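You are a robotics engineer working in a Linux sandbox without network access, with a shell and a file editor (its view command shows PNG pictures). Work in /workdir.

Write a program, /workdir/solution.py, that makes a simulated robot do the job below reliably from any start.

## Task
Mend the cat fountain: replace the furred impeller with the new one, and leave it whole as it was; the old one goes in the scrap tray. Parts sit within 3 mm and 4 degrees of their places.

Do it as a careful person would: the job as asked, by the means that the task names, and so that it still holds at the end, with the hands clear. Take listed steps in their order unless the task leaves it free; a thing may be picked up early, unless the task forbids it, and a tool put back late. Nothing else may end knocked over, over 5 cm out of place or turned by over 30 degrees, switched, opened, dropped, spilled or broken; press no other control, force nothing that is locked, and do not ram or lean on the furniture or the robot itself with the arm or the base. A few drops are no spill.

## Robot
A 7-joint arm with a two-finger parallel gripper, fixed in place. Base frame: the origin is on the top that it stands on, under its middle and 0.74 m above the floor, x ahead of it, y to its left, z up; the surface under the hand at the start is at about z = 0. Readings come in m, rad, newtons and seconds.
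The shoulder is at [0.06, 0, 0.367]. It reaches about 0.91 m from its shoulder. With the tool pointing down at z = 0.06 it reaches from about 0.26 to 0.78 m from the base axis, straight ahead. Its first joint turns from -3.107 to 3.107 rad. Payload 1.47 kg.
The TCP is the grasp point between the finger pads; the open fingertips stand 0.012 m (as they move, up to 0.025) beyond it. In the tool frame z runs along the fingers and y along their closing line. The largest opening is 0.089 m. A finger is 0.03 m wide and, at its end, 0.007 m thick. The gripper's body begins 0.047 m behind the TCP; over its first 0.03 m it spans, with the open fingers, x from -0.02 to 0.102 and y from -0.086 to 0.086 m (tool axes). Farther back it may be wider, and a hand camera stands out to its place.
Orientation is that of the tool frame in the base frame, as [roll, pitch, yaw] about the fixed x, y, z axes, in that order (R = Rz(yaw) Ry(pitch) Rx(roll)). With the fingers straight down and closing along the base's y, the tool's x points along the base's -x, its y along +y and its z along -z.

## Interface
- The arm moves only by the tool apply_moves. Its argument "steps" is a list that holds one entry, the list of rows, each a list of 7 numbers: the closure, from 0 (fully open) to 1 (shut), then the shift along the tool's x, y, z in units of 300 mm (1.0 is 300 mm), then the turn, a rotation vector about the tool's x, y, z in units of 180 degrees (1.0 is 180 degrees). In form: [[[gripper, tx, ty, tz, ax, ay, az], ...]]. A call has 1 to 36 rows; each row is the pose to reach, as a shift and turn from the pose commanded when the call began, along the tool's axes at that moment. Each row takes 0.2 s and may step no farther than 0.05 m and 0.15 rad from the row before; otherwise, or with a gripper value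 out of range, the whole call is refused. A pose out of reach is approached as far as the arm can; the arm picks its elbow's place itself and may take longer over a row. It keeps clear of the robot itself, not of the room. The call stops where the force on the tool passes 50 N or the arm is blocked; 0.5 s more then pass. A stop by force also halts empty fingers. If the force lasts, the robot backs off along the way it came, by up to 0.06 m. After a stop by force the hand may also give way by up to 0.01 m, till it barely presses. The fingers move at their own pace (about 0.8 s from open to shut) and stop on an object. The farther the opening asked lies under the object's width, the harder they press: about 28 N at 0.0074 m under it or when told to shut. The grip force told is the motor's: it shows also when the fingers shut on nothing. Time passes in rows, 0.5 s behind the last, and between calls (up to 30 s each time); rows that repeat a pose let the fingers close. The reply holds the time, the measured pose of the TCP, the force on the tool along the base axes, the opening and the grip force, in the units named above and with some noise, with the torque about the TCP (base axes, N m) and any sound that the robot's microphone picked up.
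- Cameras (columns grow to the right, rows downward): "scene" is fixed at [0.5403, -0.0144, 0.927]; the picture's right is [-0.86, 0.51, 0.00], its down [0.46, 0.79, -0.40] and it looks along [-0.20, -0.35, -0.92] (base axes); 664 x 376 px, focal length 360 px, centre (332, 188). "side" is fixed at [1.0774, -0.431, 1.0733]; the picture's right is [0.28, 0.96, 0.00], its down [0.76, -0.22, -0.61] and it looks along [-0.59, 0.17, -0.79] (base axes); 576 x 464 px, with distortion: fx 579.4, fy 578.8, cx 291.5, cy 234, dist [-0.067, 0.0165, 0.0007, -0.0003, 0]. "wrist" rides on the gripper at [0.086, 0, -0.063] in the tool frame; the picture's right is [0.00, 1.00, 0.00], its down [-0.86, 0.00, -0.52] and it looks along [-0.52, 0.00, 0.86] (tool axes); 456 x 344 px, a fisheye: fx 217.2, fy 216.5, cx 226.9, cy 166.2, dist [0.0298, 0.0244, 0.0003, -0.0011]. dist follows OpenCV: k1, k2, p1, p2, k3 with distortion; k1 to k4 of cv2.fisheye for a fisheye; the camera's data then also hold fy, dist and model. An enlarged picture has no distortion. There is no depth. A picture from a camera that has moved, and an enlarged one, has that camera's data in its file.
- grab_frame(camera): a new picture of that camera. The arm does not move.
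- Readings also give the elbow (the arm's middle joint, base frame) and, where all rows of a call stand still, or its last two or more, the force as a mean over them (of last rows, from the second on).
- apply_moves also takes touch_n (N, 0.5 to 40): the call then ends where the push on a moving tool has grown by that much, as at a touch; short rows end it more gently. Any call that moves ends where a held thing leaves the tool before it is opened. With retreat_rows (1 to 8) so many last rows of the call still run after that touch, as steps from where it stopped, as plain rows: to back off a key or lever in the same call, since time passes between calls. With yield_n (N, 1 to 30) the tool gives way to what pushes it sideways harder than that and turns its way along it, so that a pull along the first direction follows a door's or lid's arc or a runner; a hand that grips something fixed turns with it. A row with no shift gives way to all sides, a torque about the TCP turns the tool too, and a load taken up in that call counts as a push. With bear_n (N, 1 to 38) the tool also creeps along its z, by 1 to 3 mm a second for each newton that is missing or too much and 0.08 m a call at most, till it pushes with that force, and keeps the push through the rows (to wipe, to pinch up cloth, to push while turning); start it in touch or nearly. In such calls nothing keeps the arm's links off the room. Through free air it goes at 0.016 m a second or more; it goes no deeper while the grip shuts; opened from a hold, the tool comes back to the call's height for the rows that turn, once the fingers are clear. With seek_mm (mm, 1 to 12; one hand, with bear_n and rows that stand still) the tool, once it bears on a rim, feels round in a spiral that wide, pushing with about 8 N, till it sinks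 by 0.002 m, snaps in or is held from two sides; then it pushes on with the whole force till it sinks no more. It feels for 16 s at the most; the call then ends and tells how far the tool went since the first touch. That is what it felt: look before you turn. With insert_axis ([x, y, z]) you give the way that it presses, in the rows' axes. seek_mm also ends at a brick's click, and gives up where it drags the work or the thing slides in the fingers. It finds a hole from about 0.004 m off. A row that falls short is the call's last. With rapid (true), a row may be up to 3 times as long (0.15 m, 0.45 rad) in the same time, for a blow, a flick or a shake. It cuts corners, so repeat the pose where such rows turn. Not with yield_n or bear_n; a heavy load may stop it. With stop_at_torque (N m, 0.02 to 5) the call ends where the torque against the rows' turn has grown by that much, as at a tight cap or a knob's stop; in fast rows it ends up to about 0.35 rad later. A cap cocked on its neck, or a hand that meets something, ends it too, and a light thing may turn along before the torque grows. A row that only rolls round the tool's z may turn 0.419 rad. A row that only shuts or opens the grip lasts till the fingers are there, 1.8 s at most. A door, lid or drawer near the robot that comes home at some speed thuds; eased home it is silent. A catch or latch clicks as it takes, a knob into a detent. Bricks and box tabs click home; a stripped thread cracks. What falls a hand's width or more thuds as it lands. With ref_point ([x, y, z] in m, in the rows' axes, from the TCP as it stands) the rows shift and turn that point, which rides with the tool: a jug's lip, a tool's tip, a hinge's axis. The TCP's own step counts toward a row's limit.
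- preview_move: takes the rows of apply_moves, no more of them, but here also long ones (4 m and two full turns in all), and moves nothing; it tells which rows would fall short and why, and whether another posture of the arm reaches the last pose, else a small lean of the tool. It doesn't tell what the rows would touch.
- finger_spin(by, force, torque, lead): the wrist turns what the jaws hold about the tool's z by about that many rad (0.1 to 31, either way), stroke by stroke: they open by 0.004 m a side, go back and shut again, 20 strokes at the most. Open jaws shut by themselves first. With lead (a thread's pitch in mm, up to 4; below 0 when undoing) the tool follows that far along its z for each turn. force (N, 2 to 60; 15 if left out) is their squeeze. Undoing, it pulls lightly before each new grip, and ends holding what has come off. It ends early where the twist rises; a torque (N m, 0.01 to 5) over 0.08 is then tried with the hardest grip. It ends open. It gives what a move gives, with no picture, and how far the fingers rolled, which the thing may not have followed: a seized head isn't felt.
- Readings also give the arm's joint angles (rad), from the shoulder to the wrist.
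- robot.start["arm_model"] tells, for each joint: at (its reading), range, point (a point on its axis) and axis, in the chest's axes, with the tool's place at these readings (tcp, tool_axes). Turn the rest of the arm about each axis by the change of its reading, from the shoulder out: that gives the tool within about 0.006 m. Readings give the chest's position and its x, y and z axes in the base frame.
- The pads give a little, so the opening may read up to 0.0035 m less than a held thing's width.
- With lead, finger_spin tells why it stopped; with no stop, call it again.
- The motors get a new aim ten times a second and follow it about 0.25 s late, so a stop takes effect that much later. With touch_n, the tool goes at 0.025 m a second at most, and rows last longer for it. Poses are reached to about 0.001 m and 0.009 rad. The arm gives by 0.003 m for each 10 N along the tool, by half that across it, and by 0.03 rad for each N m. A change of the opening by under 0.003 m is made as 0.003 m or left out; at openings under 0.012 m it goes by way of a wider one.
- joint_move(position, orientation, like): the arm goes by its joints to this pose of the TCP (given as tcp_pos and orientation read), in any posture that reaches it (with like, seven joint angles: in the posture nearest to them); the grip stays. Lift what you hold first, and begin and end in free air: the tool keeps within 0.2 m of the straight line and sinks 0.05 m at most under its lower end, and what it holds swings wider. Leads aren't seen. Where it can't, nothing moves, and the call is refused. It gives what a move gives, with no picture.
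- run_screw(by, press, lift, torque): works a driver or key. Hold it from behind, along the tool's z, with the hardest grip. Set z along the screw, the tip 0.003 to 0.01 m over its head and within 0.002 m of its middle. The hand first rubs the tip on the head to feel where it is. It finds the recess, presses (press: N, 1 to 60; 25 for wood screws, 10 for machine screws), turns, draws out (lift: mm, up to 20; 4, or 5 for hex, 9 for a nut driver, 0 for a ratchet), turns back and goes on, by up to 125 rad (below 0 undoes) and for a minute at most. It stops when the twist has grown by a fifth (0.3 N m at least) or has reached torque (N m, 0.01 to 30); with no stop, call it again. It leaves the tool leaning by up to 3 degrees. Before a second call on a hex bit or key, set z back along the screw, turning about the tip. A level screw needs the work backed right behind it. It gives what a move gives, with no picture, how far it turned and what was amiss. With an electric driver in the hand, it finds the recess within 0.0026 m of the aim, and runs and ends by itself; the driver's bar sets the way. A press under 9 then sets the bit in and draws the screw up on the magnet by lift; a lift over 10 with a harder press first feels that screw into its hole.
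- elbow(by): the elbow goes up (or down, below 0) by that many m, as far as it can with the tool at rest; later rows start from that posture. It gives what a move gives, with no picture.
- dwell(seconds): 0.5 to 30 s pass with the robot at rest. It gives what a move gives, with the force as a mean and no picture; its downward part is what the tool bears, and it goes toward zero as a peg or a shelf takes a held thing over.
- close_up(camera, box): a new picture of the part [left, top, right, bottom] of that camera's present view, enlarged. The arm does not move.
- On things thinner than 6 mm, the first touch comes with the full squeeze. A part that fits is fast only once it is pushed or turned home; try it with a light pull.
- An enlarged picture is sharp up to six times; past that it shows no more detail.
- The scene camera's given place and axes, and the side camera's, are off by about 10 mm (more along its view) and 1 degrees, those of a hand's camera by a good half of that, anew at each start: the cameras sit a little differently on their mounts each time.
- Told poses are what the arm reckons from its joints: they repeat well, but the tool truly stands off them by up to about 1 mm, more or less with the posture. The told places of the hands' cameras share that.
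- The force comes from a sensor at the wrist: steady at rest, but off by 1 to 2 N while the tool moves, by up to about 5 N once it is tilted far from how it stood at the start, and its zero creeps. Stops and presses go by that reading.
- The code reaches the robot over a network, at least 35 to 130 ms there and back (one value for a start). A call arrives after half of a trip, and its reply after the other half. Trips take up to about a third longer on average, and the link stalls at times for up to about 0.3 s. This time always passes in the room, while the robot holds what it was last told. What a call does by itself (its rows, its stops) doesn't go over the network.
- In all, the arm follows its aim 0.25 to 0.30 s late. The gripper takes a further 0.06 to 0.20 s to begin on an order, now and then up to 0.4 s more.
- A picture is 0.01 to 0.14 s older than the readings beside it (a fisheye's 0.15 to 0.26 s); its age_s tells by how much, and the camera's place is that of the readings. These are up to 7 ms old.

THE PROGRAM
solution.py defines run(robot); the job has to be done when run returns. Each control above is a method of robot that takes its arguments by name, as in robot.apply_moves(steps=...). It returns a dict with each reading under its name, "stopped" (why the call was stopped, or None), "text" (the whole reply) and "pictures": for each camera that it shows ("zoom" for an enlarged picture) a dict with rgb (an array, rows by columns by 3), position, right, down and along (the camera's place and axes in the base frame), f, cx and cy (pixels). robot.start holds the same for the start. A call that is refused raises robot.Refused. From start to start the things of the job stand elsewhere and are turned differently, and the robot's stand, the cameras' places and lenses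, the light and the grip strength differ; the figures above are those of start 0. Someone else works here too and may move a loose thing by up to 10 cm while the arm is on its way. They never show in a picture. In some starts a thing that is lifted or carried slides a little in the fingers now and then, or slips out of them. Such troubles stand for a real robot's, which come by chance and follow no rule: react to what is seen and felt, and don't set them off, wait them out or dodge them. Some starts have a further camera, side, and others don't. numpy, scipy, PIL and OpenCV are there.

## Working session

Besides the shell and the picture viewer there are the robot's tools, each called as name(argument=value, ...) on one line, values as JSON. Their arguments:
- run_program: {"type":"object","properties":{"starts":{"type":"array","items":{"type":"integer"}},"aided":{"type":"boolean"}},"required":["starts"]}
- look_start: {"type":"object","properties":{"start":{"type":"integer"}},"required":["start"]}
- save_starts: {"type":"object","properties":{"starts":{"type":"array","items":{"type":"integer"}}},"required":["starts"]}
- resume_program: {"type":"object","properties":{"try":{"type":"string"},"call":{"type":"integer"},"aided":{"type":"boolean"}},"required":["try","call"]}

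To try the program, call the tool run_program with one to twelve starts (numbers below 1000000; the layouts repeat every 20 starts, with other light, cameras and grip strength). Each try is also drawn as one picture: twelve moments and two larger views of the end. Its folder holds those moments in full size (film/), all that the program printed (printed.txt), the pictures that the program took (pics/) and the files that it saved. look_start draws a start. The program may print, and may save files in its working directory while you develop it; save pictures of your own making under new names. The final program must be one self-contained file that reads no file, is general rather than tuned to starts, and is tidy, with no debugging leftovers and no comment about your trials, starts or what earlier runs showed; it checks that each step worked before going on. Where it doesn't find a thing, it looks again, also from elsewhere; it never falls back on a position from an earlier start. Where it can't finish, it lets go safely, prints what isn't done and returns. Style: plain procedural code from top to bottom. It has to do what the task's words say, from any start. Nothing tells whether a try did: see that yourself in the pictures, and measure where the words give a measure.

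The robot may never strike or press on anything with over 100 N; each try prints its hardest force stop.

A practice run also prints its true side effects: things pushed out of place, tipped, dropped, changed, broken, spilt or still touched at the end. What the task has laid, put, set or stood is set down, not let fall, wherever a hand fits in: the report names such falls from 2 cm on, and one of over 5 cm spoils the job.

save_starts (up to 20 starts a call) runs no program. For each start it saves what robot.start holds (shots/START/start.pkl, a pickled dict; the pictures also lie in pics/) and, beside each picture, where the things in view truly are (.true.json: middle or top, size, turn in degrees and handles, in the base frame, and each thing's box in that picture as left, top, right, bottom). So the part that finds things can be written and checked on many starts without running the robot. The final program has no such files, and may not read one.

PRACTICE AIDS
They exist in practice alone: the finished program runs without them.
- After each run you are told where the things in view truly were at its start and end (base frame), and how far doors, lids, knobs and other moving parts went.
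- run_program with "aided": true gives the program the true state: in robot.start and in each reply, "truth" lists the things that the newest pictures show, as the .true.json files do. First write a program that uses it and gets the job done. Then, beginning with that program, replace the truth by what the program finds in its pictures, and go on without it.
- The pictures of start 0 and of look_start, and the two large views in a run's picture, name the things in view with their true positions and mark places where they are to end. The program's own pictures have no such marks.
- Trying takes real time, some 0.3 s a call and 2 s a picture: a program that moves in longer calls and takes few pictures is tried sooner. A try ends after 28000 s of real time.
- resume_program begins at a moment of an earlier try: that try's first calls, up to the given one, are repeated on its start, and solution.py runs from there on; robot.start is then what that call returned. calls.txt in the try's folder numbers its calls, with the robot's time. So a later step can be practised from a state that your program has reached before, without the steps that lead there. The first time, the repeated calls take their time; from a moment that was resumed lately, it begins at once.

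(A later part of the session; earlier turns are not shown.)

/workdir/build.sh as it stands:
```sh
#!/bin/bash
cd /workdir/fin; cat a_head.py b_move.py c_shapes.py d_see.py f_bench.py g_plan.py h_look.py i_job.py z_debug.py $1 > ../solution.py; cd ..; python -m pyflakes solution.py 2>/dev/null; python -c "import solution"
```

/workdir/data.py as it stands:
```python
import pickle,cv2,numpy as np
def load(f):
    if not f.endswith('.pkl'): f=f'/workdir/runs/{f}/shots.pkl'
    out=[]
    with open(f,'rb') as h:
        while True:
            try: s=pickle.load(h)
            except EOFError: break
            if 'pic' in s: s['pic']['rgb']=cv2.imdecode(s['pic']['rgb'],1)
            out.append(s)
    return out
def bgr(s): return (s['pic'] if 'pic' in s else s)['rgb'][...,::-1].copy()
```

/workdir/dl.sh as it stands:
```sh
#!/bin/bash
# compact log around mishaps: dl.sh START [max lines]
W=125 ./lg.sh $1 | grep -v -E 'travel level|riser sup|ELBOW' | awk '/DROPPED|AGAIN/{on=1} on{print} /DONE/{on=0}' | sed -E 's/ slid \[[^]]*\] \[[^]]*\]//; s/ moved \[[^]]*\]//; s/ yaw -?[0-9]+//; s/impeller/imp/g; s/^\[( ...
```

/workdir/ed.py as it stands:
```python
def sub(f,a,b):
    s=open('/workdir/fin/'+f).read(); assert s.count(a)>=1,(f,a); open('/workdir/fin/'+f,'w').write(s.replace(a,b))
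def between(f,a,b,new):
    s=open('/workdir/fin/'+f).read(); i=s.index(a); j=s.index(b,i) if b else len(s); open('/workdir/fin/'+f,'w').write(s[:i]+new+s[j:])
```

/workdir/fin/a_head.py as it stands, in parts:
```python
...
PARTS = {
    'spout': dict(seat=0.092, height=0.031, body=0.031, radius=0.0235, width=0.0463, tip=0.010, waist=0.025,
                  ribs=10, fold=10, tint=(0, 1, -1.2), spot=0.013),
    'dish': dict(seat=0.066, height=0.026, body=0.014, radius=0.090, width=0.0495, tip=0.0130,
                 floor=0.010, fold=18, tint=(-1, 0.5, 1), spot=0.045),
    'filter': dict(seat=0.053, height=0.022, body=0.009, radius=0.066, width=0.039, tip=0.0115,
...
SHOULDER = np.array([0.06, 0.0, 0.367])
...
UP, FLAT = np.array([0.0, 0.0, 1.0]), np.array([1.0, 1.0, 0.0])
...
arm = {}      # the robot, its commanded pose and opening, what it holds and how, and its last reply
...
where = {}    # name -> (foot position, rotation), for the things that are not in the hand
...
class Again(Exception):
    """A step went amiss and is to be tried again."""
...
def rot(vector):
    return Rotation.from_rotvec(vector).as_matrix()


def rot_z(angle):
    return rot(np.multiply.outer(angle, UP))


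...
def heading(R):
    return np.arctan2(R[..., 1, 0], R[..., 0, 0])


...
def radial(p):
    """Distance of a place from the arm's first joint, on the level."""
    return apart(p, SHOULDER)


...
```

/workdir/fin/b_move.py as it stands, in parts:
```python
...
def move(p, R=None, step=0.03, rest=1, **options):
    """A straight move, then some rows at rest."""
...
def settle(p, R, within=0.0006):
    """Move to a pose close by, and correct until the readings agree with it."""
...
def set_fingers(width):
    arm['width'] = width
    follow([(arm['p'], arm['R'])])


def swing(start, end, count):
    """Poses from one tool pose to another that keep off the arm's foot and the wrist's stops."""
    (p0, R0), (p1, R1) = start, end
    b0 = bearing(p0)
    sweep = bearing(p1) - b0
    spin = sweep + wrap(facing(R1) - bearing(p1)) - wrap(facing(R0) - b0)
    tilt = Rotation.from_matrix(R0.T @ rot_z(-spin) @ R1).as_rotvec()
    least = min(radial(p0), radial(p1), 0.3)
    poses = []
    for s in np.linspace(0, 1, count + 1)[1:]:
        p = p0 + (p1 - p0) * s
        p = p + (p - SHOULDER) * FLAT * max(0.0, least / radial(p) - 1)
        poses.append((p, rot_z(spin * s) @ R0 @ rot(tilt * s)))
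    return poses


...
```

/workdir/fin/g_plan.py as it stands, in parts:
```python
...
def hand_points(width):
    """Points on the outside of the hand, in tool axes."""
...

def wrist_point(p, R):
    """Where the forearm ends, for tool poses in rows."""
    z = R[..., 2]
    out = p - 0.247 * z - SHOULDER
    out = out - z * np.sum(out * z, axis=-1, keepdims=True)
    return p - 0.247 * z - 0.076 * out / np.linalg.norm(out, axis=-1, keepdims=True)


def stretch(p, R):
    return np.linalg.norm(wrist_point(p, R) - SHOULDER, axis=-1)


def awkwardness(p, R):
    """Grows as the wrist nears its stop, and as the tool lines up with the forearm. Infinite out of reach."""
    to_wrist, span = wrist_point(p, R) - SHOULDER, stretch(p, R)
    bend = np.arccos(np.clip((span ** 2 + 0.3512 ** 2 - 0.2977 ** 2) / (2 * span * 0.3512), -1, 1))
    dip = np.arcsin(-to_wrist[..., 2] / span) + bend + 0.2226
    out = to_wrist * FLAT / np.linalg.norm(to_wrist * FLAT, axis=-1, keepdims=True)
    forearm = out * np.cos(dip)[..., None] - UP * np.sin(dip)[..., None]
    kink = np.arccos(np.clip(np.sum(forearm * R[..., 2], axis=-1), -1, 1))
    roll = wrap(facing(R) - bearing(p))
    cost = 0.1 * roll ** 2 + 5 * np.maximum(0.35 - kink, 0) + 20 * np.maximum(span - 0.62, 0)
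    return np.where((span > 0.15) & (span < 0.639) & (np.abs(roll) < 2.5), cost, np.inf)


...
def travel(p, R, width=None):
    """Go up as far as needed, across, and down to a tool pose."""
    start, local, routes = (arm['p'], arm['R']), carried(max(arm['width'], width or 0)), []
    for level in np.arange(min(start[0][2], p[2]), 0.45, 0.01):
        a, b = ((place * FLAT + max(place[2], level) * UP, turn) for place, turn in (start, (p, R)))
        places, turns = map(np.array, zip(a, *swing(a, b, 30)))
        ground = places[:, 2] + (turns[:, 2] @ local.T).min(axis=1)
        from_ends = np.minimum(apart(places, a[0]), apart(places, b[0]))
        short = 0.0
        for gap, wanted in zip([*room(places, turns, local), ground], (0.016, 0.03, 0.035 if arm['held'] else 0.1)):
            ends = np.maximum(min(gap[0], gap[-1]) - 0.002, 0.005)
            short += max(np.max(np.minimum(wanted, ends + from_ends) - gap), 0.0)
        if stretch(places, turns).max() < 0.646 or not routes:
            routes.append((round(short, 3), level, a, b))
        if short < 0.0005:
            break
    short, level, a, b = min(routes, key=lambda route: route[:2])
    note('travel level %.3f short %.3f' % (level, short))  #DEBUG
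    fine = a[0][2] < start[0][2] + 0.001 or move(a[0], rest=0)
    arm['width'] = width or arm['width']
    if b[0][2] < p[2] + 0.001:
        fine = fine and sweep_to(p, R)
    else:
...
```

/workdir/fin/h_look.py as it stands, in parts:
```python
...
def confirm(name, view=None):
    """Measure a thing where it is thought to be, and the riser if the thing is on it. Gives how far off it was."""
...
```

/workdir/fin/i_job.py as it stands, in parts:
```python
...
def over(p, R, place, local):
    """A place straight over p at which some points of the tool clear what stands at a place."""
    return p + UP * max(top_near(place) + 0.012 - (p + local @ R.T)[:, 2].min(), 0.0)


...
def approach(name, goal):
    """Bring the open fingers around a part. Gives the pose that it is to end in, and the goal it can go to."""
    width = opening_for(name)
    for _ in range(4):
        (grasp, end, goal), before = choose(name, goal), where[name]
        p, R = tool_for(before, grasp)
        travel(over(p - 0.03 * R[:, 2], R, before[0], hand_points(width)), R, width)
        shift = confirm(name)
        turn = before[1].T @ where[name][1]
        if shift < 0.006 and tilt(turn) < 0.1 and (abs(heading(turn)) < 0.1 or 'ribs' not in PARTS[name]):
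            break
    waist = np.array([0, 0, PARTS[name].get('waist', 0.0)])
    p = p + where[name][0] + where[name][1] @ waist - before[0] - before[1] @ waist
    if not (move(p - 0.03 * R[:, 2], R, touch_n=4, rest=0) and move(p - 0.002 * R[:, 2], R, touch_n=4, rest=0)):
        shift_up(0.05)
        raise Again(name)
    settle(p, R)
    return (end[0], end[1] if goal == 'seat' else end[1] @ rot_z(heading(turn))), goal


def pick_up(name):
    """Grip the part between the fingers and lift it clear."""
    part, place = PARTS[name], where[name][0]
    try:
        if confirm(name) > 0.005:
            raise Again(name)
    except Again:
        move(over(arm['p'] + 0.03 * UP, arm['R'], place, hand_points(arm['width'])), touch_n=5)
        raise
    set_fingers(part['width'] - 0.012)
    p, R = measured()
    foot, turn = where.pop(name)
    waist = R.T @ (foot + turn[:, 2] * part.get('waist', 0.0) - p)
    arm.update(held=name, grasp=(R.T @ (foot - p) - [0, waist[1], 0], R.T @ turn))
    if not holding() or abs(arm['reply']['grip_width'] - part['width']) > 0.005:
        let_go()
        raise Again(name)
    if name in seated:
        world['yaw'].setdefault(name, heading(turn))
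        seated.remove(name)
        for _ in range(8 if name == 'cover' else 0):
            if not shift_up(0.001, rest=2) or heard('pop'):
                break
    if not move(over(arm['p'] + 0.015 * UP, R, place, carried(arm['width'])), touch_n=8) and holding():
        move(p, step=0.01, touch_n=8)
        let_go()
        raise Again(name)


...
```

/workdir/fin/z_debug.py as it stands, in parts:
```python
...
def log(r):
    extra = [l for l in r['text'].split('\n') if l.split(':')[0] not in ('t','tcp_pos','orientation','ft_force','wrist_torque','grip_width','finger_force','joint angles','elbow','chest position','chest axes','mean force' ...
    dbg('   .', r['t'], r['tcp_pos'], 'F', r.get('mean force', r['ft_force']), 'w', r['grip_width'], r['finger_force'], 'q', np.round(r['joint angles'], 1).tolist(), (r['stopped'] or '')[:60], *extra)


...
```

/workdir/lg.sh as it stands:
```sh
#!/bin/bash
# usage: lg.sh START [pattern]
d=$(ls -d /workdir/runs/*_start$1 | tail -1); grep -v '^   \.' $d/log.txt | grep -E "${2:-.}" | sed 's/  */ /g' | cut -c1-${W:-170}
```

run_program(starts=[137,138,139,140,141,143,149,151,159,160,161,171], aided=true)

```text
start 137: the program ran to its end; ended at 495 s after 323 calls; force stops 0; side effects: none; picture: runs/027_start137/film.png
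truly, at the start (base frame, m): fountain basin middle [0.22, -0.593, 0.036], turned 116.0 degrees; new impeller middle [0.103, -0.774, 0.014], turned -84.0 degrees; drinking dish middle [0.22, -0.593, 0.079], turned 116.0 degrees; flower spout middle [0.22, -0.593, 0.108], turned 116.0 degrees; scrap tray inside top [0.13, -0.29, 0.004], turned -90.0 degrees; jade cutting middle [0.31, -0.37, 0.094], turned -73.0 degrees; scrap tray middle [0.13, -0.29, 0.011], turned 90.0 degrees
truly, at the end (base frame, m): fountain basin middle [0.218, -0.595, 0.036], turned 116.0 degrees; new impeller middle [0.219, -0.595, 0.028], turned -1.0 degrees; drinking dish middle [0.218, -0.595, 0.079], turned 116.0 degrees; flower spout middle [0.218, -0.596, 0.108], turned 116.0 degrees; furred impeller middle [0.128, -0.289, 0.018], turned -179.0 degrees; scrap tray inside top [0.13, -0.29, 0.004], turned -90.0 degrees; jade cutting middle [0.31, -0.37, 0.094], turned -73.0 degrees; cat fountain leaflet middle [-0.083, -0.625, 0.133], turned 86.0 degrees
t 495 {'PUSH': 2, 'SEEK': 1, 'search': 2}

start 138: the program ran to its end; ended at 492 s after 317 calls; force stops 0; side effects: none; picture: runs/027_start138/film.png
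truly, at the start (base frame, m): fountain basin middle [0.423, -0.294, 0.036], turned 136.0 degrees; new impeller middle [0.243, -0.257, 0.014], turned -158.0 degrees; drinking dish middle [0.423, -0.294, 0.079], turned 136.0 degrees; flower spout middle [0.423, -0.294, 0.108], turned 136.0 degrees; scrap tray inside top [0.085, -0.184, 0.004], turned -45.0 degrees; jade cutting middle [0.269, -0.114, 0.094], turned -27.0 degrees; cat fountain leaflet middle [0.236, -0.495, 0.133], turned 126.0 degrees
truly, at the end (base frame, m): fountain basin middle [0.424, -0.295, 0.036], turned 136.0 degrees; new impeller middle [0.424, -0.295, 0.028], turned -103.0 degrees; drinking dish middle [0.425, -0.295, 0.079], turned 136.0 degrees; flower spout middle [0.424, -0.295, 0.108], turned 136.0 degrees; furred impeller middle [0.084, -0.182, 0.018], turned 135.0 degrees; scrap tray inside top [0.085, -0.184, 0.004], turned -45.0 degrees; cat fountain leaflet middle [0.236, -0.495, 0.133], turned 126.0 degrees; jade cutting middle [0.269, -0.114, 0.094], turned -27.0 degrees
t 492 {'PUSH': 1, 'search': 2}

start 139: the program ran to its end; ended at 629 s after 385 calls; force stops 0; side effects: none; picture: runs/027_start139/film.png
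truly, at the start (base frame, m): fountain basin middle [0.448, 0.097, 0.036], turned -1.0 degrees; new impeller middle [0.227, -0.084, 0.014], turned -108.0 degrees; drinking dish middle [0.448, 0.097, 0.079], turned -1.0 degrees; flower spout middle [0.448, 0.097, 0.108], turned -1.0 degrees; scrap tray inside top [0.76, 0.12, 0.004], turned 180.0 degrees; cat fountain leaflet middle [0.48, 0.398, 0.133], turned 7.0 degrees
truly, at the end (base frame, m): fountain basin middle [0.416, 0.087, 0.036], turned 14.0 degrees; new impeller middle [0.416, 0.087, 0.028], turned 179.0 degrees; drinking dish middle [0.417, 0.087, 0.079], turned -1.0 degrees; flower spout middle [0.417, 0.088, 0.108], turned 0.0 degrees; furred impeller middle [0.76, 0.119, 0.018], turned -30.0 degrees; scrap tray inside top [0.76, 0.12, 0.004], turned 180.0 degrees; cat fountain leaflet middle [0.48, 0.398, 0.133], turned 7.0 degrees
t 629 {'AGAIN': 2, 'PUSH': 2, 'SEEK': 1, 'search': 4}

start 140: the program ran to its end; ended at 462 s after 315 calls; force stops 0; side effects: none; picture: runs/027_start140/film.png
truly, at the start (base frame, m): fountain basin middle [0.496, -0.318, 0.036], turned 74.0 degrees; new impeller middle [0.636, -0.213, 0.014], turned 44.0 degrees; drinking dish middle [0.496, -0.318, 0.079], turned 74.0 degrees; flower spout middle [0.496, -0.318, 0.108], turned 74.0 degrees; scrap tray inside top [0.226, -0.113, 0.004], turned -45.0 degrees; cat fountain leaflet middle [0.297, -0.47, 0.133], turned 132.0 degrees; cedar ring middle [0.057, -0.226, 0.008], turned -136.0 degrees; scrap tray middle [0.226, -0.113, 0.011], turned 135.0 degrees; jade cutting middle [0.41, -0.043, 0.094], turned -27.0 degrees
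truly, at the end (base frame, m): fountain basin middle [0.498, -0.319, 0.036], turned 74.0 degrees; new impeller middle [0.498, -0.319, 0.028], turned 72.0 degrees; drinking dish middle [0.499, -0.319, 0.079], turned 74.0 degrees; flower spout middle [0.499, -0.319, 0.108], turned 73.0 degrees; furred impeller middle [0.243, -0.13, 0.018], turned 75.0 degrees; scrap tray inside top [0.226, -0.113, 0.004], turned -45.0 degrees; cat fountain leaflet middle [0.297, -0.47, 0.133], turned 132.0 degrees
t 462 {'PUSH': 3, 'SEEK': 2, 'search': 2}

start 141: the program ran to its end; ended at 471 s after 329 calls; force stops 0; side effects: none; picture: runs/027_start141/film.png
truly, at the start (base frame, m): fountain basin middle [0.462, -0.353, 0.036], turned 130.0 degrees; new impeller middle [0.581, -0.535, 0.014], turned 120.0 degrees; drinking dish middle [0.462, -0.353, 0.079], turned 130.0 degrees; flower spout middle [0.462, -0.353, 0.108], turned 130.0 degrees; scrap tray inside top [0.191, -0.219, 0.004], turned -45.0 degrees; cat fountain leaflet middle [0.187, -0.553, 0.133], turned 133.0 degrees; cedar ring middle [0.021, -0.332, 0.008], turned -136.0 degrees
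truly, at the end (base frame, m): fountain basin middle [0.463, -0.353, 0.036], turned 130.0 degrees; new impeller middle [0.463, -0.353, 0.028], turned -170.0 degrees; drinking dish middle [0.463, -0.353, 0.079], turned 130.0 degrees; flower spout middle [0.463, -0.353, 0.108], turned 131.0 degrees; furred impeller middle [0.192, -0.217, 0.018], turned 45.0 degrees; scrap tray inside top [0.191, -0.219, 0.004], turned -45.0 degrees; jade cutting middle [0.375, -0.149, 0.094], turned -27.0 degrees
t 471 {'PUSH': 3, 'SEEK': 1, 'search': 2}

start 143: the program ran to its end; ended at 466 s after 319 calls; force stops 0; side effects: none; picture: runs/027_start143/film.png
truly, at the start (base frame, m): fountain basin middle [0.485, -0.378, 0.036], turned -172.0 degrees; new impeller middle [0.58, -0.578, 0.014], turned -168.0 degrees; drinking dish middle [0.485, -0.378, 0.079], turned -172.0 degrees; flower spout middle [0.485, -0.378, 0.108], turned -172.0 degrees; scrap tray inside top [0.191, -0.148, 0.004], turned -45.0 degrees; cat fountain leaflet middle [0.206, -0.455, 0.133], turned 137.0 degrees
truly, at the end (base frame, m): fountain basin middle [0.485, -0.383, 0.036], turned -173.0 degrees; new impeller middle [0.485, -0.383, 0.028], turned -114.0 degrees; drinking dish middle [0.484, -0.383, 0.079], turned -172.0 degrees; flower spout middle [0.486, -0.383, 0.108], turned -173.0 degrees; furred impeller middle [0.206, -0.164, 0.018], turned -165.0 degrees; scrap tray inside top [0.191, -0.148, 0.004], turned -45.0 degrees; cat fountain leaflet middle [0.206, -0.455, 0.133], turned 137.0 degrees
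t 466 {'PUSH': 2, 'search': 2}

start 149: the program ran to its end; ended at 493 s after 325 calls; force stops 0; side effects: none; picture: runs/027_start149/film.png
truly, at the start (base frame, m): fountain basin middle [0.363, -0.611, 0.036], turned 154.0 degrees; new impeller middle [0.377, -0.339, 0.014], turned -35.0 degrees; drinking dish middle [0.363, -0.611, 0.079], turned 154.0 degrees; flower spout middle [0.363, -0.611, 0.108], turned 154.0 degrees; scrap tray inside top [0.085, -0.325, 0.004], turned -45.0 degrees; jade cutting middle [0.269, -0.255, 0.094], turned -27.0 degrees
truly, at the end (base frame, m): fountain basin middle [0.362, -0.613, 0.036], turned 154.0 degrees; new impeller middle [0.362, -0.613, 0.028], turned -146.0 degrees; drinking dish middle [0.362, -0.612, 0.079], turned 154.0 degrees; flower spout middle [0.363, -0.613, 0.108], turned 154.0 degrees; furred impeller middle [0.084, -0.323, 0.018], turned 104.0 degrees; scrap tray inside top [0.085, -0.325, 0.004], turned -45.0 degrees; jade cutting middle [0.269, -0.255, 0.094], turned -27.0 degrees; cat fountain leaflet middle [0.113, -0.711, 0.133], turned 140.0 degrees
t 492 {'PUSH': 3, 'search': 2}

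start 151: the program ran to its end; ended at 452 s after 317 calls; force stops 0; side effects: none; picture: runs/027_start151/film.png
truly, at the start (base frame, m): fountain basin middle [0.408, -0.346, 0.036], turned 120.0 degrees; new impeller middle [0.651, -0.251, 0.014], turned -162.0 degrees; drinking dish middle [0.408, -0.346, 0.079], turned 120.0 degrees; flower spout middle [0.408, -0.346, 0.108], turned 120.0 degrees; scrap tray inside top [0.191, -0.148, 0.004], turned -45.0 degrees; jade cutting middle [0.375, -0.078, 0.094], turned -27.0 degrees; scrap tray middle [0.191, -0.148, 0.011], turned 135.0 degrees
truly, at the end (base frame, m): fountain basin middle [0.408, -0.346, 0.036], turned 120.0 degrees; new impeller middle [0.408, -0.345, 0.028], turned 121.0 degrees; drinking dish middle [0.409, -0.347, 0.079], turned 120.0 degrees; flower spout middle [0.408, -0.346, 0.108], turned 116.0 degrees; furred impeller middle [0.206, -0.164, 0.018], turned 133.0 degrees; scrap tray inside top [0.191, -0.148, 0.004], turned -45.0 degrees; cat fountain leaflet middle [0.168, -0.481, 0.133], turned 131.0 degrees; jade cutting middle [0.375, -0.078, 0.094], turned -27.0 degrees
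t 452 {'PUSH': 1, 'search': 2}

start 159: the program ran to its end; ended at 520 s after 318 calls; force stops 0; side effects: none; picture: runs/027_start159/film.png
truly, at the start (base frame, m): fountain basin middle [0.448, 0.097, 0.036], turned -1.0 degrees; new impeller middle [0.227, -0.084, 0.014], turned -108.0 degrees; drinking dish middle [0.448, 0.097, 0.079], turned -1.0 degrees; flower spout middle [0.448, 0.097, 0.108], turned -1.0 degrees; scrap tray inside top [0.76, 0.12, 0.004], turned 180.0 degrees; jade cutting middle [0.68, -0.06, 0.094], turned -163.0 degrees
truly, at the end (base frame, m): fountain basin middle [0.449, 0.094, 0.036], turned -1.0 degrees; new impeller middle [0.449, 0.093, 0.028], turned -62.0 degrees; drinking dish middle [0.449, 0.093, 0.079], turned -1.0 degrees; flower spout middle [0.449, 0.094, 0.108], turned -1.0 degrees; furred impeller middle [0.76, 0.118, 0.018], turned 90.0 degrees; scrap tray inside top [0.76, 0.12, 0.004], turned 180.0 degrees; cat fountain leaflet middle [0.48, 0.398, 0.133], turned 7.0 degrees; jade cutting middle [0.68, -0.06, 0.094], turned -163.0 degrees
t 520 {'search': 2}

start 160: the program ran to its end; ended at 493 s after 321 calls; force stops 0; side effects: none; picture: runs/027_start160/film.png
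truly, at the start (base frame, m): fountain basin middle [0.496, -0.318, 0.036], turned 74.0 degrees; new impeller middle [0.636, -0.213, 0.014], turned 44.0 degrees; drinking dish middle [0.496, -0.318, 0.079], turned 74.0 degrees; flower spout middle [0.496, -0.318, 0.108], turned 74.0 degrees; scrap tray inside top [0.226, -0.113, 0.004], turned -45.0 degrees; cat fountain leaflet middle [0.297, -0.47, 0.133], turned 132.0 degrees; scrap tray middle [0.226, -0.113, 0.011], turned 135.0 degrees; jade cutting middle [0.41, -0.043, 0.094], turned -27.0 degrees; cedar ring middle [0.057, -0.226, 0.008], turned -136.0 degrees
truly, at the end (base frame, m): fountain basin middle [0.501, -0.31, 0.036], turned 75.0 degrees; new impeller middle [0.502, -0.31, 0.028], turned 76.0 degrees; drinking dish middle [0.502, -0.31, 0.079], turned 75.0 degrees; flower spout middle [0.501, -0.309, 0.108], turned 72.0 degrees; furred impeller middle [0.243, -0.13, 0.018], turned 75.0 degrees; scrap tray inside top [0.226, -0.113, 0.004], turned -45.0 degrees; cat fountain leaflet middle [0.297, -0.47, 0.133], turned 132.0 degrees
t 493 {'PUSH': 2, 'SEEK': 2, 'search': 2}

start 161: the program ran to its end; ended at 483 s after 324 calls; force stops 0; side effects: none; picture: runs/027_start161/film.png
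truly, at the start (base frame, m): fountain basin middle [0.462, -0.353, 0.036], turned 130.0 degrees; new impeller middle [0.581, -0.535, 0.014], turned 120.0 degrees; drinking dish middle [0.462, -0.353, 0.079], turned 130.0 degrees; flower spout middle [0.462, -0.353, 0.108], turned 130.0 degrees; scrap tray inside top [0.191, -0.219, 0.004], turned -45.0 degrees; cat fountain leaflet middle [0.187, -0.553, 0.133], turned 133.0 degrees; scrap tray middle [0.191, -0.219, 0.011], turned 135.0 degrees; cedar ring middle [0.021, -0.332, 0.008], turned -136.0 degrees; jade cutting middle [0.375, -0.149, 0.094], turned -27.0 degrees
truly, at the end (base frame, m): fountain basin middle [0.462, -0.353, 0.036], turned 130.0 degrees; new impeller middle [0.462, -0.354, 0.028], turned -171.0 degrees; drinking dish middle [0.462, -0.354, 0.079], turned 130.0 degrees; flower spout middle [0.462, -0.353, 0.108], turned 131.0 degrees; furred impeller middle [0.191, -0.217, 0.018], turned 44.0 degrees; scrap tray inside top [0.191, -0.219, 0.004], turned -45.0 degrees; jade cutting middle [0.375, -0.149, 0.094], turned -27.0 degrees
t 483 {'PUSH': 1, 'search': 2}

start 171: the program ran to its end; ended at 445 s after 314 calls; force stops 0; side effects: none; picture: runs/027_start171/film.png
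truly, at the start (base frame, m): fountain basin middle [0.408, -0.346, 0.036], turned 120.0 degrees; new impeller middle [0.651, -0.251, 0.014], turned -162.0 degrees; drinking dish middle [0.408, -0.346, 0.079], turned 120.0 degrees; flower spout middle [0.408, -0.346, 0.108], turned 120.0 degrees; scrap tray inside top [0.191, -0.148, 0.004], turned -45.0 degrees; cat fountain leaflet middle [0.168, -0.481, 0.133], turned 131.0 degrees
truly, at the end (base frame, m): fountain basin middle [0.408, -0.346, 0.036], turned 120.0 degrees; new impeller middle [0.408, -0.346, 0.028], turned 117.0 degrees; drinking dish middle [0.408, -0.347, 0.079], turned 119.0 degrees; flower spout middle [0.409, -0.347, 0.108], turned 118.0 degrees; furred impeller middle [0.206, -0.164, 0.018], turned 135.0 degrees; scrap tray inside top [0.191, -0.148, 0.004], turned -45.0 degrees; cat fountain leaflet middle [0.168, -0.481, 0.133], turned 131.0 degrees; jade cutting middle [0.375, -0.078, 0.094], turned -27.0 degrees
t 445 {'PUSH': 2, 'SEEK': 1, 'search': 2}
```

```bash
cd /workdir && ./dl.sh 139 40; grep -n -A14 "SEEK from" runs/027_start139/log.txt | cut -c1-330 | head -40
```

```text
[288 #37] AGAIN old imp tray the arm did not get through
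[292 #38] in hand old imp sup 0.86 ERR [0.7 0.6 1.2] tilt 1/1
[296 #38] SET old imp bench 0.0008
[322 #42] search old imp [0.35 0.218 0.026] best 0.68 ERR [0.8 1.0 0.9] tilt 1/0
[322 #42] plan old imp tray cost 2.06 lean 0.10 [0.76 0.12 0.004] tilt 0.0
[332 #43] confirm old imp sup 0.79 ERR [1.0 0.8 -0.5] tilt 0/0
[336 #44] confirm old imp sup 0.82 ERR [1.4 1.0 -0.5] tilt 0/0
[346 #45] in hand old imp sup 0.92 ERR [0.9 -1.0 -2.3] tilt 0/0
[346 #45] confirm tray sup 0.77 ERR [0.6 -1.6 0.1] tilt 0/0
[351 #45] SET old imp tray -0.0018
[356 #46] confirm old imp sup 0.91 ERR [0.4 0.8 -0.5] tilt 0/0
[356 #46] DONE old imp tray ERR [0.4 0.7 -0.5] tilt 0/0
[381 #49] AGAIN new imp seat pump
[387 #50] in hand new imp sup 0.94 ERR [-1.4 -0.8 -1.4] tilt 0/1
[392 #50] SET new imp bench -0.0008
[408 #54] search pump [0.419 0.088 0.014] best 0.79 ERR [1.0 1.1 1.2] tilt 0/0
[408 #54] plan new imp seat cost 2.18 lean 0.20 [0.418 0.088 0.014] tilt 0.0
[416 #55] confirm new imp sup 0.93 ERR [0.6 2.8 -0.5] tilt 0/0
[421 #56] confirm new imp sup 0.76 ERR [0.7 2.6 -0.5] tilt 0/0
[432 #57] in hand new imp sup 0.79 ERR [2.1 -1.3 -1.0] tilt 5/1
[432 #57] confirm pump sup 0.66 ERR [1.4 1.0 0.0] tilt 0/0
[438 #57] PUSH from 0.0123
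[440 #57] SEEK from 0.0121
[447 #57] SET new imp seat 0.0002
[451 #58] confirm new imp sup 0.91 ERR [1.5 0.9 -0.5] tilt 0/0
[451 #58] DONE new imp seat ERR [1.5 1.0 -0.5] tilt 0/0
311:[440.4 #57] SEEK from 0.0121
312-   . 446.7 [0.4231, 0.0785, 0.0563] F [-1.05, -1.58, 4.67] w 0.022 28.5 q [0.3, 0.4, -0.1, 2.4, 0.7, 0.5, -2.6] stopped in row 5: it sank and bears again, or is held from t the tool went since the first touch: [0.0011, -0.0016, -0.0129]
313-   . 447.9 [0.4232, 0.0785, 0.0572] F [-0.12, -0.35, -0.28] w 0.022 27.9 q [0.3, 0.4, -0.1, 2.4, 0.7, 0.5, -2.6] 
314-[447.9 #57] SET new impeller seat 0.0002
315-   . 449.1 [0.4229, 0.0785, 0.058] F [-0.05, -0.43, -0.24] w 0.0377 0.0 q [0.3, 0.4, -0.1, 2.4, 0.7, 0.5, -2.6] 
316-   . 450.0 [0.4278, 0.0709, 0.0859] F [-0.4, -0.4, -0.1] w 0.0377 0.1 q [0.3, 0.3, -0.2, 2.4, 0.6, 0.6, -2.5] 
317-   . 451.2 [0.4276, 0.0712, 0.1116] F [-0.47, -0.42, 0.14] w 0.0377 0.1 q [0.3, 0.2, -0.2, 2.5, 0.5, 0.7, -2.4] 
318-[451.2 #58] confirm new impeller sup 0.91 moved [-1.   2.1  0. ] ERR [1.5 0.9 -0.5] yaw -0 tilt 0/0
319-[451.2 #58] DONE new impeller seat ERR [1.5 1.0 -0.5] yaw -0 tilt 0/0
320-[451.2 #58] plan cover seat cost 0.33 lean 0.00 [0.419 0.088 0.019] tilt 0.0
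321-[451.2 #58] travel level 0.132 short 0.000
322-   . 452.2 [0.427, 0.0709, 0.132] F [0.0, -0.5, 0.3] w 0.0377 0.1 q [0.3, 0.2, -0.2, 2.5, 0.5, 0.7, -2.4] 
323-   . 455.3 [0.4698, 0.2377, 0.1325] F [-0.5, -0.3, -0.2] w 0.0377 0.1 q [0.9, 0.4, -0.4, 2.2, 0.2, 0.6, -0.2] 
324-   . 456.5 [0.4696, 0.2374, 0.1255] F [-0.15, -0.41, -0.23] w 0.0377 0.0 q [0.9, 0.4, -0.4, 2.2, 0.3, 0.6, -0.2] 
325-[456.5 #59] confirm cover sup 0.78 moved [-0.1 -0.2 -0. ] ERR [0.3 0.3 -0.5] yaw 0 tilt 0/0
```

```bash
cd /workdir && awk '/DONE cover bench/{on=1} on{print} /SET old impeller bench/{exit}' runs/027_start139/log.txt | cut -c1-290; python - <<'E'
from data import *
S=load('/workdir/runs/027_start139/shots.pkl')
for k,s in enumerate(S[30:52],30): print(k,s['truth']['basin']['centre'],s['truth']['basin']['yaw'],'basin' in s['seen'],end=' | ')
E
```

```text
[268.9 #35] DONE cover bench ERR [0.6 0.5 -0.5] yaw 0 tilt 0/0
[268.9 #35] plan old impeller tray cost 1.62 lean 0.10 [0.76  0.12  0.004] tilt 0.0
[268.9 #35] travel level 0.129 short 0.000
   . 270.0 [0.4693, 0.2371, 0.1294] F [-0.4, 0.1, 0.1] w 0.0323 0.0 q [0.6, 0.3, -0.1, 2.2, 0.0, 0.6, -0.3] 
   . 272.6 [0.4515, 0.093, 0.1297] F [-0.2, 0.1, 0.2] w 0.0424 0.1 q [0.1, 0.2, 0.1, 2.5, 0.1, 0.5, -2.0] 
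   . 274.3 [0.4519, 0.0929, 0.1093] F [-0.48, 0.13, -0.11] w 0.0424 0.0 q [0.1, 0.2, 0.1, 2.5, 0.1, 0.5, -2.0] 
[274.3 #36] confirm old impeller sup 0.82 moved [-0.  0.  0.] ERR [1.5 0.9 -0.5] yaw -1 tilt 0/0
   . 276.2 [0.4516, 0.093, 0.0861] F [-0.3, 0.1, 0.3] w 0.0424 0.1 q [0.1, 0.3, 0.1, 2.5, 0.1, 0.4, -2.0] 
   . 277.9 [0.4501, 0.0957, 0.0582] F [-0.4, 0.2, 0.2] w 0.0424 0.3 q [0.1, 0.4, 0.1, 2.5, 0.1, 0.3, -2.0] 
   . 279.1 [0.4501, 0.0957, 0.0561] F [-0.47, 0.14, 0.04] w 0.0424 0.1 q [0.1, 0.4, 0.1, 2.5, 0.1, 0.3, -2.0] 
[279.1 #37] confirm old impeller sup 0.89 moved [-0.4 -0.4 -0. ] ERR [1.1 0.5 -0.5] yaw -0 tilt 0/0
   . 280.4 [0.4499, 0.0957, 0.0561] F [-0.8, 0.01, 0.12] w 0.022 27.5 q [0.1, 0.4, 0.1, 2.4, 0.1, 0.3, -2.0] 
   . 284.0 [0.4505, 0.0961, 0.126] F [-0.4, 0.2, -0.3] w 0.022 27.5 q [0.1, 0.2, 0.1, 2.5, 0.1, 0.5, -2.0] 
[284.0 #37] travel level 0.086 short 0.016
   . 286.9 [0.7532, 0.1181, 0.0864] F [-0.2, 0.1, -0.4] w 0.022 27.6 q [0.1, 1.5, 0.1, 0.4, -0.1, 1.4, -2.4]  out of reach, approached as far as the arm can: row 10 (row 10: the arm is stretched; short by 0.009 m and 0.017 rad)
   . 288.5 [0.7538, 0.1186, 0.1065] F [-0.4, 0.2, -0.2] w 0.022 27.9 q [0.1, 1.4, 0.1, 0.5, -0.0, 1.4, -2.4] 
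[288.5 #37] AGAIN old impeller tray the arm did not get through
[288.5 #37] travel level 0.064 short 0.032
   . 292.2 [0.3513, 0.2174, 0.0639] F [-0.72, 0.35, -0.28] w 0.022 27.7 q [0.3, 0.3, 0.3, 2.6, -0.1, 0.3, -2.3] 
[292.2 #38] in hand old impeller sup 0.86 slid [-0.1  0.8 -0.9] [ 0.2  0.4 -0.1] ERR [0.7 0.6 1.2] yaw -1 tilt 1/1
   . 293.7 [0.3502, 0.2167, 0.0535] F [-0.41, 0.14, -0.09] w 0.022 28.3 q [0.3, 0.4, 0.3, 2.6, -0.1, 0.3, -2.2] 
   . 294.6 [0.3503, 0.2161, 0.0463] F [-0.6, 0.2, -0.1] w 0.022 27.7 q [0.3, 0.4, 0.2, 2.6, -0.1, 0.2, -2.2] 
   . 296.3 [0.3508, 0.2164, 0.0421] F [-0.2, 0.3, 0.3] w 0.022 27.5 q [0.3, 0.4, 0.2, 2.6, -0.1, 0.2, -2.2] stopped in row 6: the force on the tool changed by as much a
[296.3 #38] SET old impeller bench 0.0008
30 [0.448, 0.097, 0.036] -1.0 True | 31 [0.448, 0.097, 0.036] -1.0 True | 32 [0.448, 0.097, 0.036] -1.0 True | 33 [0.448, 0.097, 0.036] -1.0 True | 34 [0.448, 0.097, 0.036] -1.0 True | 35 [0.448, 0.097, 0.036] -1.0 True | 36 [0.448, 0.097, 0.036] -1.0 True | 37 [0.448, 0.097, 0.036] -1.0 True | 38 [0.417, 0.087, 0.036] 14.0 True | 39 [0.417, 0.087, 0.036] 14.0 True | 40 [0.417, 0.087, 0.036] 14.0 True | 41 [0.417, 0.087, 0.036] 14.0 True | 42 [0.417, 0.087, 0.036] 14.0 True | 43 [0.417, 0.087, 0.036] 14.0 True | 44 [0.417, 0.087, 0.036] 14.0 True | 45 [0.417, 0.087, 0.036] 14.0 True | 46 [0.417, 0.087, 0.036] 14.0 True | 47 [0.417, 0.087, 0.036] 14.0 True | 48 [0.417, 0.087, 0.036] 14.0 True | 49 [0.417, 0.087, 0.036] 14.0 True | 50 [0.417, 0.087, 0.036] 14.0 True | 51 [0.417, 0.087, 0.036] 14.0 True | 
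```

```bash
cd /workdir && grep -H "travel level" runs/02*/log.txt | awk '$NF>0.009{print $1,$5,$NF}' | sed 's/runs.//; s/.log.txt:/ /' | sort -k4 -rn | head -30; python - <<'E'
from data import *
import numpy as np
S=load('/workdir/runs/027_start139/shots.pkl')
for k in (35,36,37): R=S[k]['where']['old impeller'][1]; print(k,np.degrees(np.arctan2(R[1,0],R[0,0])))
E
```

```text
023_start224 [431.7 0.132 0.054
021_start201 [181.7 0.202 0.053
021_start202 [160.7 0.280 0.046
020_start124 [301.0 0.252 0.041
027_start139 [288.5 0.064 0.032
023_start225 [389.0 0.064 0.029
021_start204 [419.1 0.262 0.023
022_start219 [337.7 0.212 0.021
020_start119 [333.9 0.212 0.021
021_start204 [396.3 0.252 0.020
021_start209 [477.1 0.318 0.018
027_start139 [284.0 0.086 0.016
027_start139 [356.4 0.262 0.014
023_start224 [392.0 0.110 0.014
023_start224 [358.1 0.110 0.013
027_start159 [306.4 0.262 0.010
027_start149 [74.0 0.135 0.010
027_start149 [56.9 0.314 0.010
027_start149 [337.8 0.160 0.010
027_start149 [321.6 0.131 0.010
027_start149 [302.5 0.148 0.010
027_start149 [275.8 0.332 0.010
027_start149 [240.2 0.138 0.010
027_start149 [223.1 0.157 0.010
027_start138 [93.4 0.165 0.010
027_start138 [73.6 0.135 0.010
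027_start138 [472.4 0.138 0.010
027_start138 [460.0 0.123 0.010
027_start138 [446.5 0.161 0.010
027_start138 [433.6 0.126 0.010
35 -1.0352960471136683
36 -1.0352960471136683
37 -1.917619355958637
```

```bash
cd /workdir && for p in "020_start124 301.0" "023_start224 431.7" "021_start202 160.7" "020_start119 333.9"; do set -- $p; echo == $1; grep -B4 -A5 "^\[$2 .*travel" runs/$1/log.txt | cut -c1-150; done
```

```text
== 020_start124
   . 301.0 [0.761, 0.1142, 0.076] F [-0.27, 0.38, -0.23] w 0.0375 0.1 q [0.3, 1.3, -0.5, 0.8, 0.6, 1.2, 1.5] 
[301.0 #39] confirm old impeller sup 0.78 moved [-0.  -1.6 -0. ] ERR [-0.2 1.0 -0.5] yaw 0 tilt 0/0
[301.0 #39] DONE old impeller tray ERR [-0.2 0.9 -0.5] yaw 0 tilt 0/0
[301.0 #39] plan new impeller seat cost 2.00 lean 0.20 [0.427 0.094 0.014] tilt 0.0
[301.0 #39] travel level 0.252 short 0.041
   . 304.1 [0.7624, 0.1138, 0.251] F [0.0, 0.3, -0.1] w 0.0375 0.1 q [0.3, 1.1, -0.5, 0.5, 0.6, 1.5, 1.6] 
   . 308.6 [0.3176, -0.1016, 0.2528] F [-0.2, 0.7, -0.5] w 0.0415 0.1 q [0.4, -0.5, -0.7, 2.6, -0.3, 1.2, 0.4] 
   . 316.8 [0.3178, -0.1015, 0.0736] F [-0.5, 0.7, -0.11] w 0.0415 0.1 q [0.6, 0.3, -0.8, 2.7, 0.5, 0.5, -0.3] 
[316.8 #40] confirm new impeller sup 0.97 moved [-1.5  1.1  0. ] ERR [-1.2 -1.5 -0.5] yaw -0 tilt 0/0
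   . 317.8 [0.3155, -0.1005, 0.0727] F [-0.4, 0.9, -0.1] w 0.0415 0.0 q [0.6, 0.3, -0.8, 2.7, 0.5, 0.5, -0.3] 
== 023_start224
   . 431.7 [0.7593, 0.1208, 0.0744] F [-0.61, -0.58, -0.39] w 0.0374 0.1 q [0.2, 1.3, -0.1, 0.7, 0.1, 1.2, 0.1] 
[431.7 #55] confirm old impeller sup 0.47 moved [-0.5 -0.5 -0. ] ERR [-0.7 -0.9 -0.5] yaw -5 tilt 0/0
[431.7 #55] DONE old impeller tray ERR [-0.8 -0.9 -0.5] yaw -5 tilt 0/0
[431.7 #55] plan new impeller seat cost 2.02 lean 0.20 [0.427 0.098 0.014] tilt 0.0
[431.7 #55] travel level 0.132 short 0.054
   . 433.4 [0.7602, 0.1206, 0.1316] F [-0.6, -0.6, -0.3] w 0.0374 0.0 q [0.2, 1.2, -0.1, 0.7, 0.1, 1.3, 0.1] 
   . 437.2 [0.3159, -0.1008, 0.1341] F [-0.5, -0.5, 0.1] w 0.0417 0.0 q [0.0, -0.1, -0.4, 2.8, -0.0, 0.7, 0.1] 
   . 440.6 [0.3156, -0.1009, 0.0739] F [-0.22, -0.73, -0.29] w 0.0417 0.0 q [0.0, 0.2, -0.4, 2.8, 0.2, 0.4, -0.1] 
[440.6 #56] confirm new impeller sup 0.99 moved [-1.3  0.7 -0. ] ERR [-2.2 -0.6 -0.5] yaw -0 tilt 0/0
   . 441.5 [0.315, -0.1001, 0.0732] F [-0.5, -1.0, -0.1] w 0.0417 0.1 q [0.0, 0.2, -0.4, 2.8, 0.2, 0.4, -0.1] 
== 021_start202
   . 157.4 [0.1324, -0.6544, 0.0739] F [-0.27, -0.04, 0.07] w 0.0697 0.1 q [-1.3, 1.2, -0.3, 0.9, 0.3, 1.2, 0.2] 
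[157.4 #29] confirm dish sup 0.97 moved [-0.1 -0.3  0.4] ERR [1.5 0.8 0.1] yaw 2 tilt 27/27
   . 159.2 [0.1323, -0.6544, 0.0739] F [-0.26, -0.09, 0.05] w 0.0496 28.3 q [-1.3, 1.2, -0.3, 0.9, 0.3, 1.2, 0.2] 
   . 160.7 [0.1321, -0.6548, 0.0902] F [-0.2, 0.3, -0.7] w 0.0496 28.0 q [-1.3, 1.1, -0.3, 0.9, 0.3, 1.2, 0.2] 
[160.7 #29] travel level 0.280 short 0.046
   . 163.1 [0.1325, -0.6543, 0.2807] F [-0.2, 0.6, -0.3] w 0.0496 27.7 q [-1.4, 1.0, -0.3, 0.6, 0.3, 1.7, 0.2] 
   . 167.1 [-0.1596, -0.2478, 0.2812] F [-0.2, -0.1, -0.9] w 0.0496 28.1 q [-1.9, -0.7, -0.4, 2.8, -0.6, 0.8, 0.8] 
   . 177.0 [-0.1602, -0.2478, 0.0614] F [-0.36, 0.08, -1.13] w 0.0496 28.2 q [-2.4, 0.3, -0.0, 2.6, -2.3, 0.1, 2.5] 
[177.0 #30] in hand dish sup 0.97 slid [-0.2 -0.1 -0.6] [ 0.4  1.  -0.1] ERR [1.0 0.0 0.5] yaw -0 tilt 1/1
   . 178.7 [-0.1607, -0.2477, 0.0502] F [-0.16, 0.07, -1.04] w 0.0496 28.1 q [-2.4, 0.4, -0.0, 2.5, -2.3, 0.1, 2.5] 
== 020_start119
   . 333.9 [0.7607, 0.1178, 0.0745] F [-0.36, 0.13, -0.2] w 0.0377 0.1 q [0.0, 1.3, 0.3, 0.7, -0.4, 1.2, -1.3] 
[333.9 #40] confirm old impeller sup 0.77 moved [-0.2  0.3  0. ] ERR [-0.1 -1.8 -0.5] yaw 1 tilt 0/0
[333.9 #40] DONE old impeller tray ERR [-0.1 -1.8 -0.5] yaw 1 tilt 0/0
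[333.9 #40] plan new impeller seat cost 3.05 lean 0.20 [0.447 0.096 0.014] tilt 0.0
[333.9 #40] travel level 0.212 short 0.021
   . 336.3 [0.7604, 0.1171, 0.212] F [-0.4, -0.1, 0.3] w 0.0377 0.0 q [0.0, 1.1, 0.4, 0.7, -0.3, 1.4, -1.3] 
   . 340.7 [0.2347, -0.094, 0.2105] F [-0.3, 0.4, 0.1] w 0.0414 0.0 q [-0.5, -0.7, 0.0, 2.9, 0.1, 1.1, 0.2] 
   . 347.4 [0.2349, -0.094, 0.0711] F [-0.43, 0.43, 0.02] w 0.0414 0.2 q [-0.5, 0.0, -0.0, 3.0, 0.2, 0.3, 0.1] 
[347.4 #41] confirm new impeller sup 0.94 moved [-1.5  2.2  0. ] ERR [-1.3 1.4 -0.5] yaw -0 tilt 0/0
   . 348.4 [0.2345, -0.0911, 0.071] F [-0.3, 0.2, -0.1] w 0.0414 0.0 q [-0.5, 0.0, 0.0, 3.0, 0.2, 0.3, 0.1] 
```

```bash
cd /workdir && python - <<'E'
from ed import *
s=open('fin/g_plan.py').read()
i=s.index('def wrist_point'); j=s.index('def awkwardness'); blk=s[i:j]
sub('g_plan.py', blk, '')
sub('b_move.py','def swing(start', blk+'''def within_reach(p, R):
    """A tool pose, drawn in towards the arm's foot if it is too far out."""
    return p - 1.2 * max(stretch(p, R) - 0.64, 0) * (p - SHOULDER) * FLAT / radial(p), R


def swing(start''')
sub('b_move.py','''    tilt = Rotation.from_matrix(R0.T @ rot_z(-spin) @ R1).as_rotvec()''','''    lean = Rotation.from_matrix(R0.T @ rot_z(-spin) @ R1).as_rotvec()''')
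sub('b_move.py','''poses.append((p, rot_z(spin * s) @ R0 @ rot(tilt * s)))''','''poses.append(within_reach(p, rot_z(spin * s) @ R0 @ rot(lean * s)))''')
sub('g_plan.py','''a, b = ((place * FLAT + max(place[2], level) * UP, turn) for''','''a, b = (within_reach(place * FLAT + max(place[2], level) * UP, turn) for''')
sub('g_plan.py','''        if stretch(places, turns).max() < 0.646 or not routes:
            routes.append((round(short, 3), level, a, b))
''','''        routes.append((round(short, 3), level, a, b))
''')
between('i_job.py','''    if not (move(p - 0.03 * R[:, 2], R, touch_n=4''','''    set_fingers(part['width'] - 0.012)''','''    try:
        if not (move(p - 0.03 * R[:, 2], R, touch_n=4, rest=0) and move(p - 0.002 * R[:, 2], R, touch_n=4, rest=0)):
            raise Again(name)
        settle(p, R)
        if confirm(name) > 0.005:
            raise Again(name)
    except Again:
        move(over(arm['p'] + 0.03 * UP, arm['R'], where[name][0], hand_points(width)), touch_n=10)
        raise
    turn = heading(before[1].T @ where[name][1])
    return (end[0], end[1] if goal == 'seat' else end[1] @ rot_z(turn)), goal


def pick_up(name):
    """Grip the part between the fingers and lift it clear."""
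    part, place = PARTS[name], where[name][0]
''')
E
sed -n '/^def approach/,/^def check_grasp/p' fin/i_job.py; ./build.sh
```

```text
def approach(name, goal):
    """Bring the open fingers around a part. Gives the pose that it is to end in, and the goal it can go to."""
    width = opening_for(name)
    for _ in range(4):
        (grasp, end, goal), before = choose(name, goal), where[name]
        p, R = tool_for(before, grasp)
        travel(over(p - 0.03 * R[:, 2], R, before[0], hand_points(width)), R, width)
        shift = confirm(name)
        turn = before[1].T @ where[name][1]
        if shift < 0.006 and tilt(turn) < 0.1 and (abs(heading(turn)) < 0.1 or 'ribs' not in PARTS[name]):
            break
    waist = np.array([0, 0, PARTS[name].get('waist', 0.0)])
    p = p + where[name][0] + where[name][1] @ waist - before[0] - before[1] @ waist
    try:
        if not (move(p - 0.03 * R[:, 2], R, touch_n=4, rest=0) and move(p - 0.002 * R[:, 2], R, touch_n=4, rest=0)):
            raise Again(name)
        settle(p, R)
        if confirm(name) > 0.005:
            raise Again(name)
    except Again:
        move(over(arm['p'] + 0.03 * UP, arm['R'], where[name][0], hand_points(width)), touch_n=10)
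        raise
    turn = heading(before[1].T @ where[name][1])
    return (end[0], end[1] if goal == 'seat' else end[1] @ rot_z(turn)), goal


def pick_up(name):
    """Grip the part between the fingers and lift it clear."""
    part, place = PARTS[name], where[name][0]
    set_fingers(part['width'] - 0.012)
    p, R = measured()
    foot, turn = where.pop(name)
    waist = R.T @ (foot + turn[:, 2] * part.get('waist', 0.0) - p)
    arm.update(held=name, grasp=(R.T @ (foot - p) - [0, waist[1], 0], R.T @ turn))
    if not holding() or abs(arm['reply']['grip_width'] - part['width']) > 0.005:
        let_go()
        raise Again(name)
    if name in seated:
        world['yaw'].setdefault(name, heading(turn))
        seated.remove(name)
        for _ in range(8 if name == 'cover' else 0):
            if not shift_up(0.001, rest=2) or heard('pop'):
                break
    if not move(over(arm['p'] + 0.015 * UP, R, place, carried(arm['width'])), touch_n=8) and holding():
        move(p, step=0.01, touch_n=8)
        let_go()
        raise Again(name)


def check_grasp(view):
```

```bash
cd /workdir && python - <<'E'
import glob,re,numpy as np
n=0
for d in sorted(glob.glob('runs/02*_start*')):
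    for m in re.finditer(r'in hand ([a-z ]+) sup (\S+) slid \[([^\]]*)\] \[([^\]]*)\] (.*)',open(d+'/log.txt').read()):
        n+=1; r=np.array(m.group(4).split(),float); s=np.array(m.group(3).split(),float)
        if np.linalg.norm(r)>9 or float(m.group(2))<.5: print(d[5:],m.group(1),m.group(2),s,r,m.group(5))
print(n)
E
```

```text
020_start110 dish 0.47 [-2.8  0.   0.1] [-0.3  1.5  0.5] ERR [-1.9 1.3 0.8] yaw -0 tilt 2/0
020_start122 old impeller 0.91 [0.  0.7 0.5] [ -1.4  -0.6 -13.9] ERR [-1.0 2.2 -0.7] yaw -3 tilt 2/1
021_start204 new impeller 0.94 [ 0.  -0.1  0.1] [ 1.2 -1.3 11.8] ERR [-1.0 0.1 -1.0] yaw 1 tilt 1/1
021_start208 old impeller 0.85 [-0.1  0.7  0.1] [-11.5   0.1 -58.2] ERR [45.0 100.5 45.6] yaw 15 tilt 0/90
023_start226 spout 0.74 [-0.6  0.2 -3. ] [-0.6 -8.4  3.7] ERR [-0.1 2.7 -0.9] yaw 1 tilt 9/2
023_start227 old impeller 0.97 [-0.1 -0.4 -0.3] [ 1.4 -0.9 11.2] ERR [-2.4 -1.5 -0.5] yaw 2 tilt 1/1
023_start228 new impeller 0.82 [0.3 1.3 1.7] [ 9.7  0.6 14.2] ERR [-1.3 0.6 -1.0] yaw -11 tilt 1/2
026_start128 new impeller 0.81 [-0.2  0.4  0.1] [-0.1  4.3  9.9] ERR [0.3 1.3 0.6] yaw 2 tilt 4/0
026_start130 old impeller 0.63 [-0.1 -0.3 -0.2] [ 0.4 -0.7 10.7] ERR [-1.0 -0.6 0.3] yaw -3 tilt 1/0
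027_start151 old impeller 0.93 [-0.  -1.  -0.2] [-0.1 -0.1 13.5] ERR [0.6 0.8 -0.1] yaw 2 tilt 1/1
830
```

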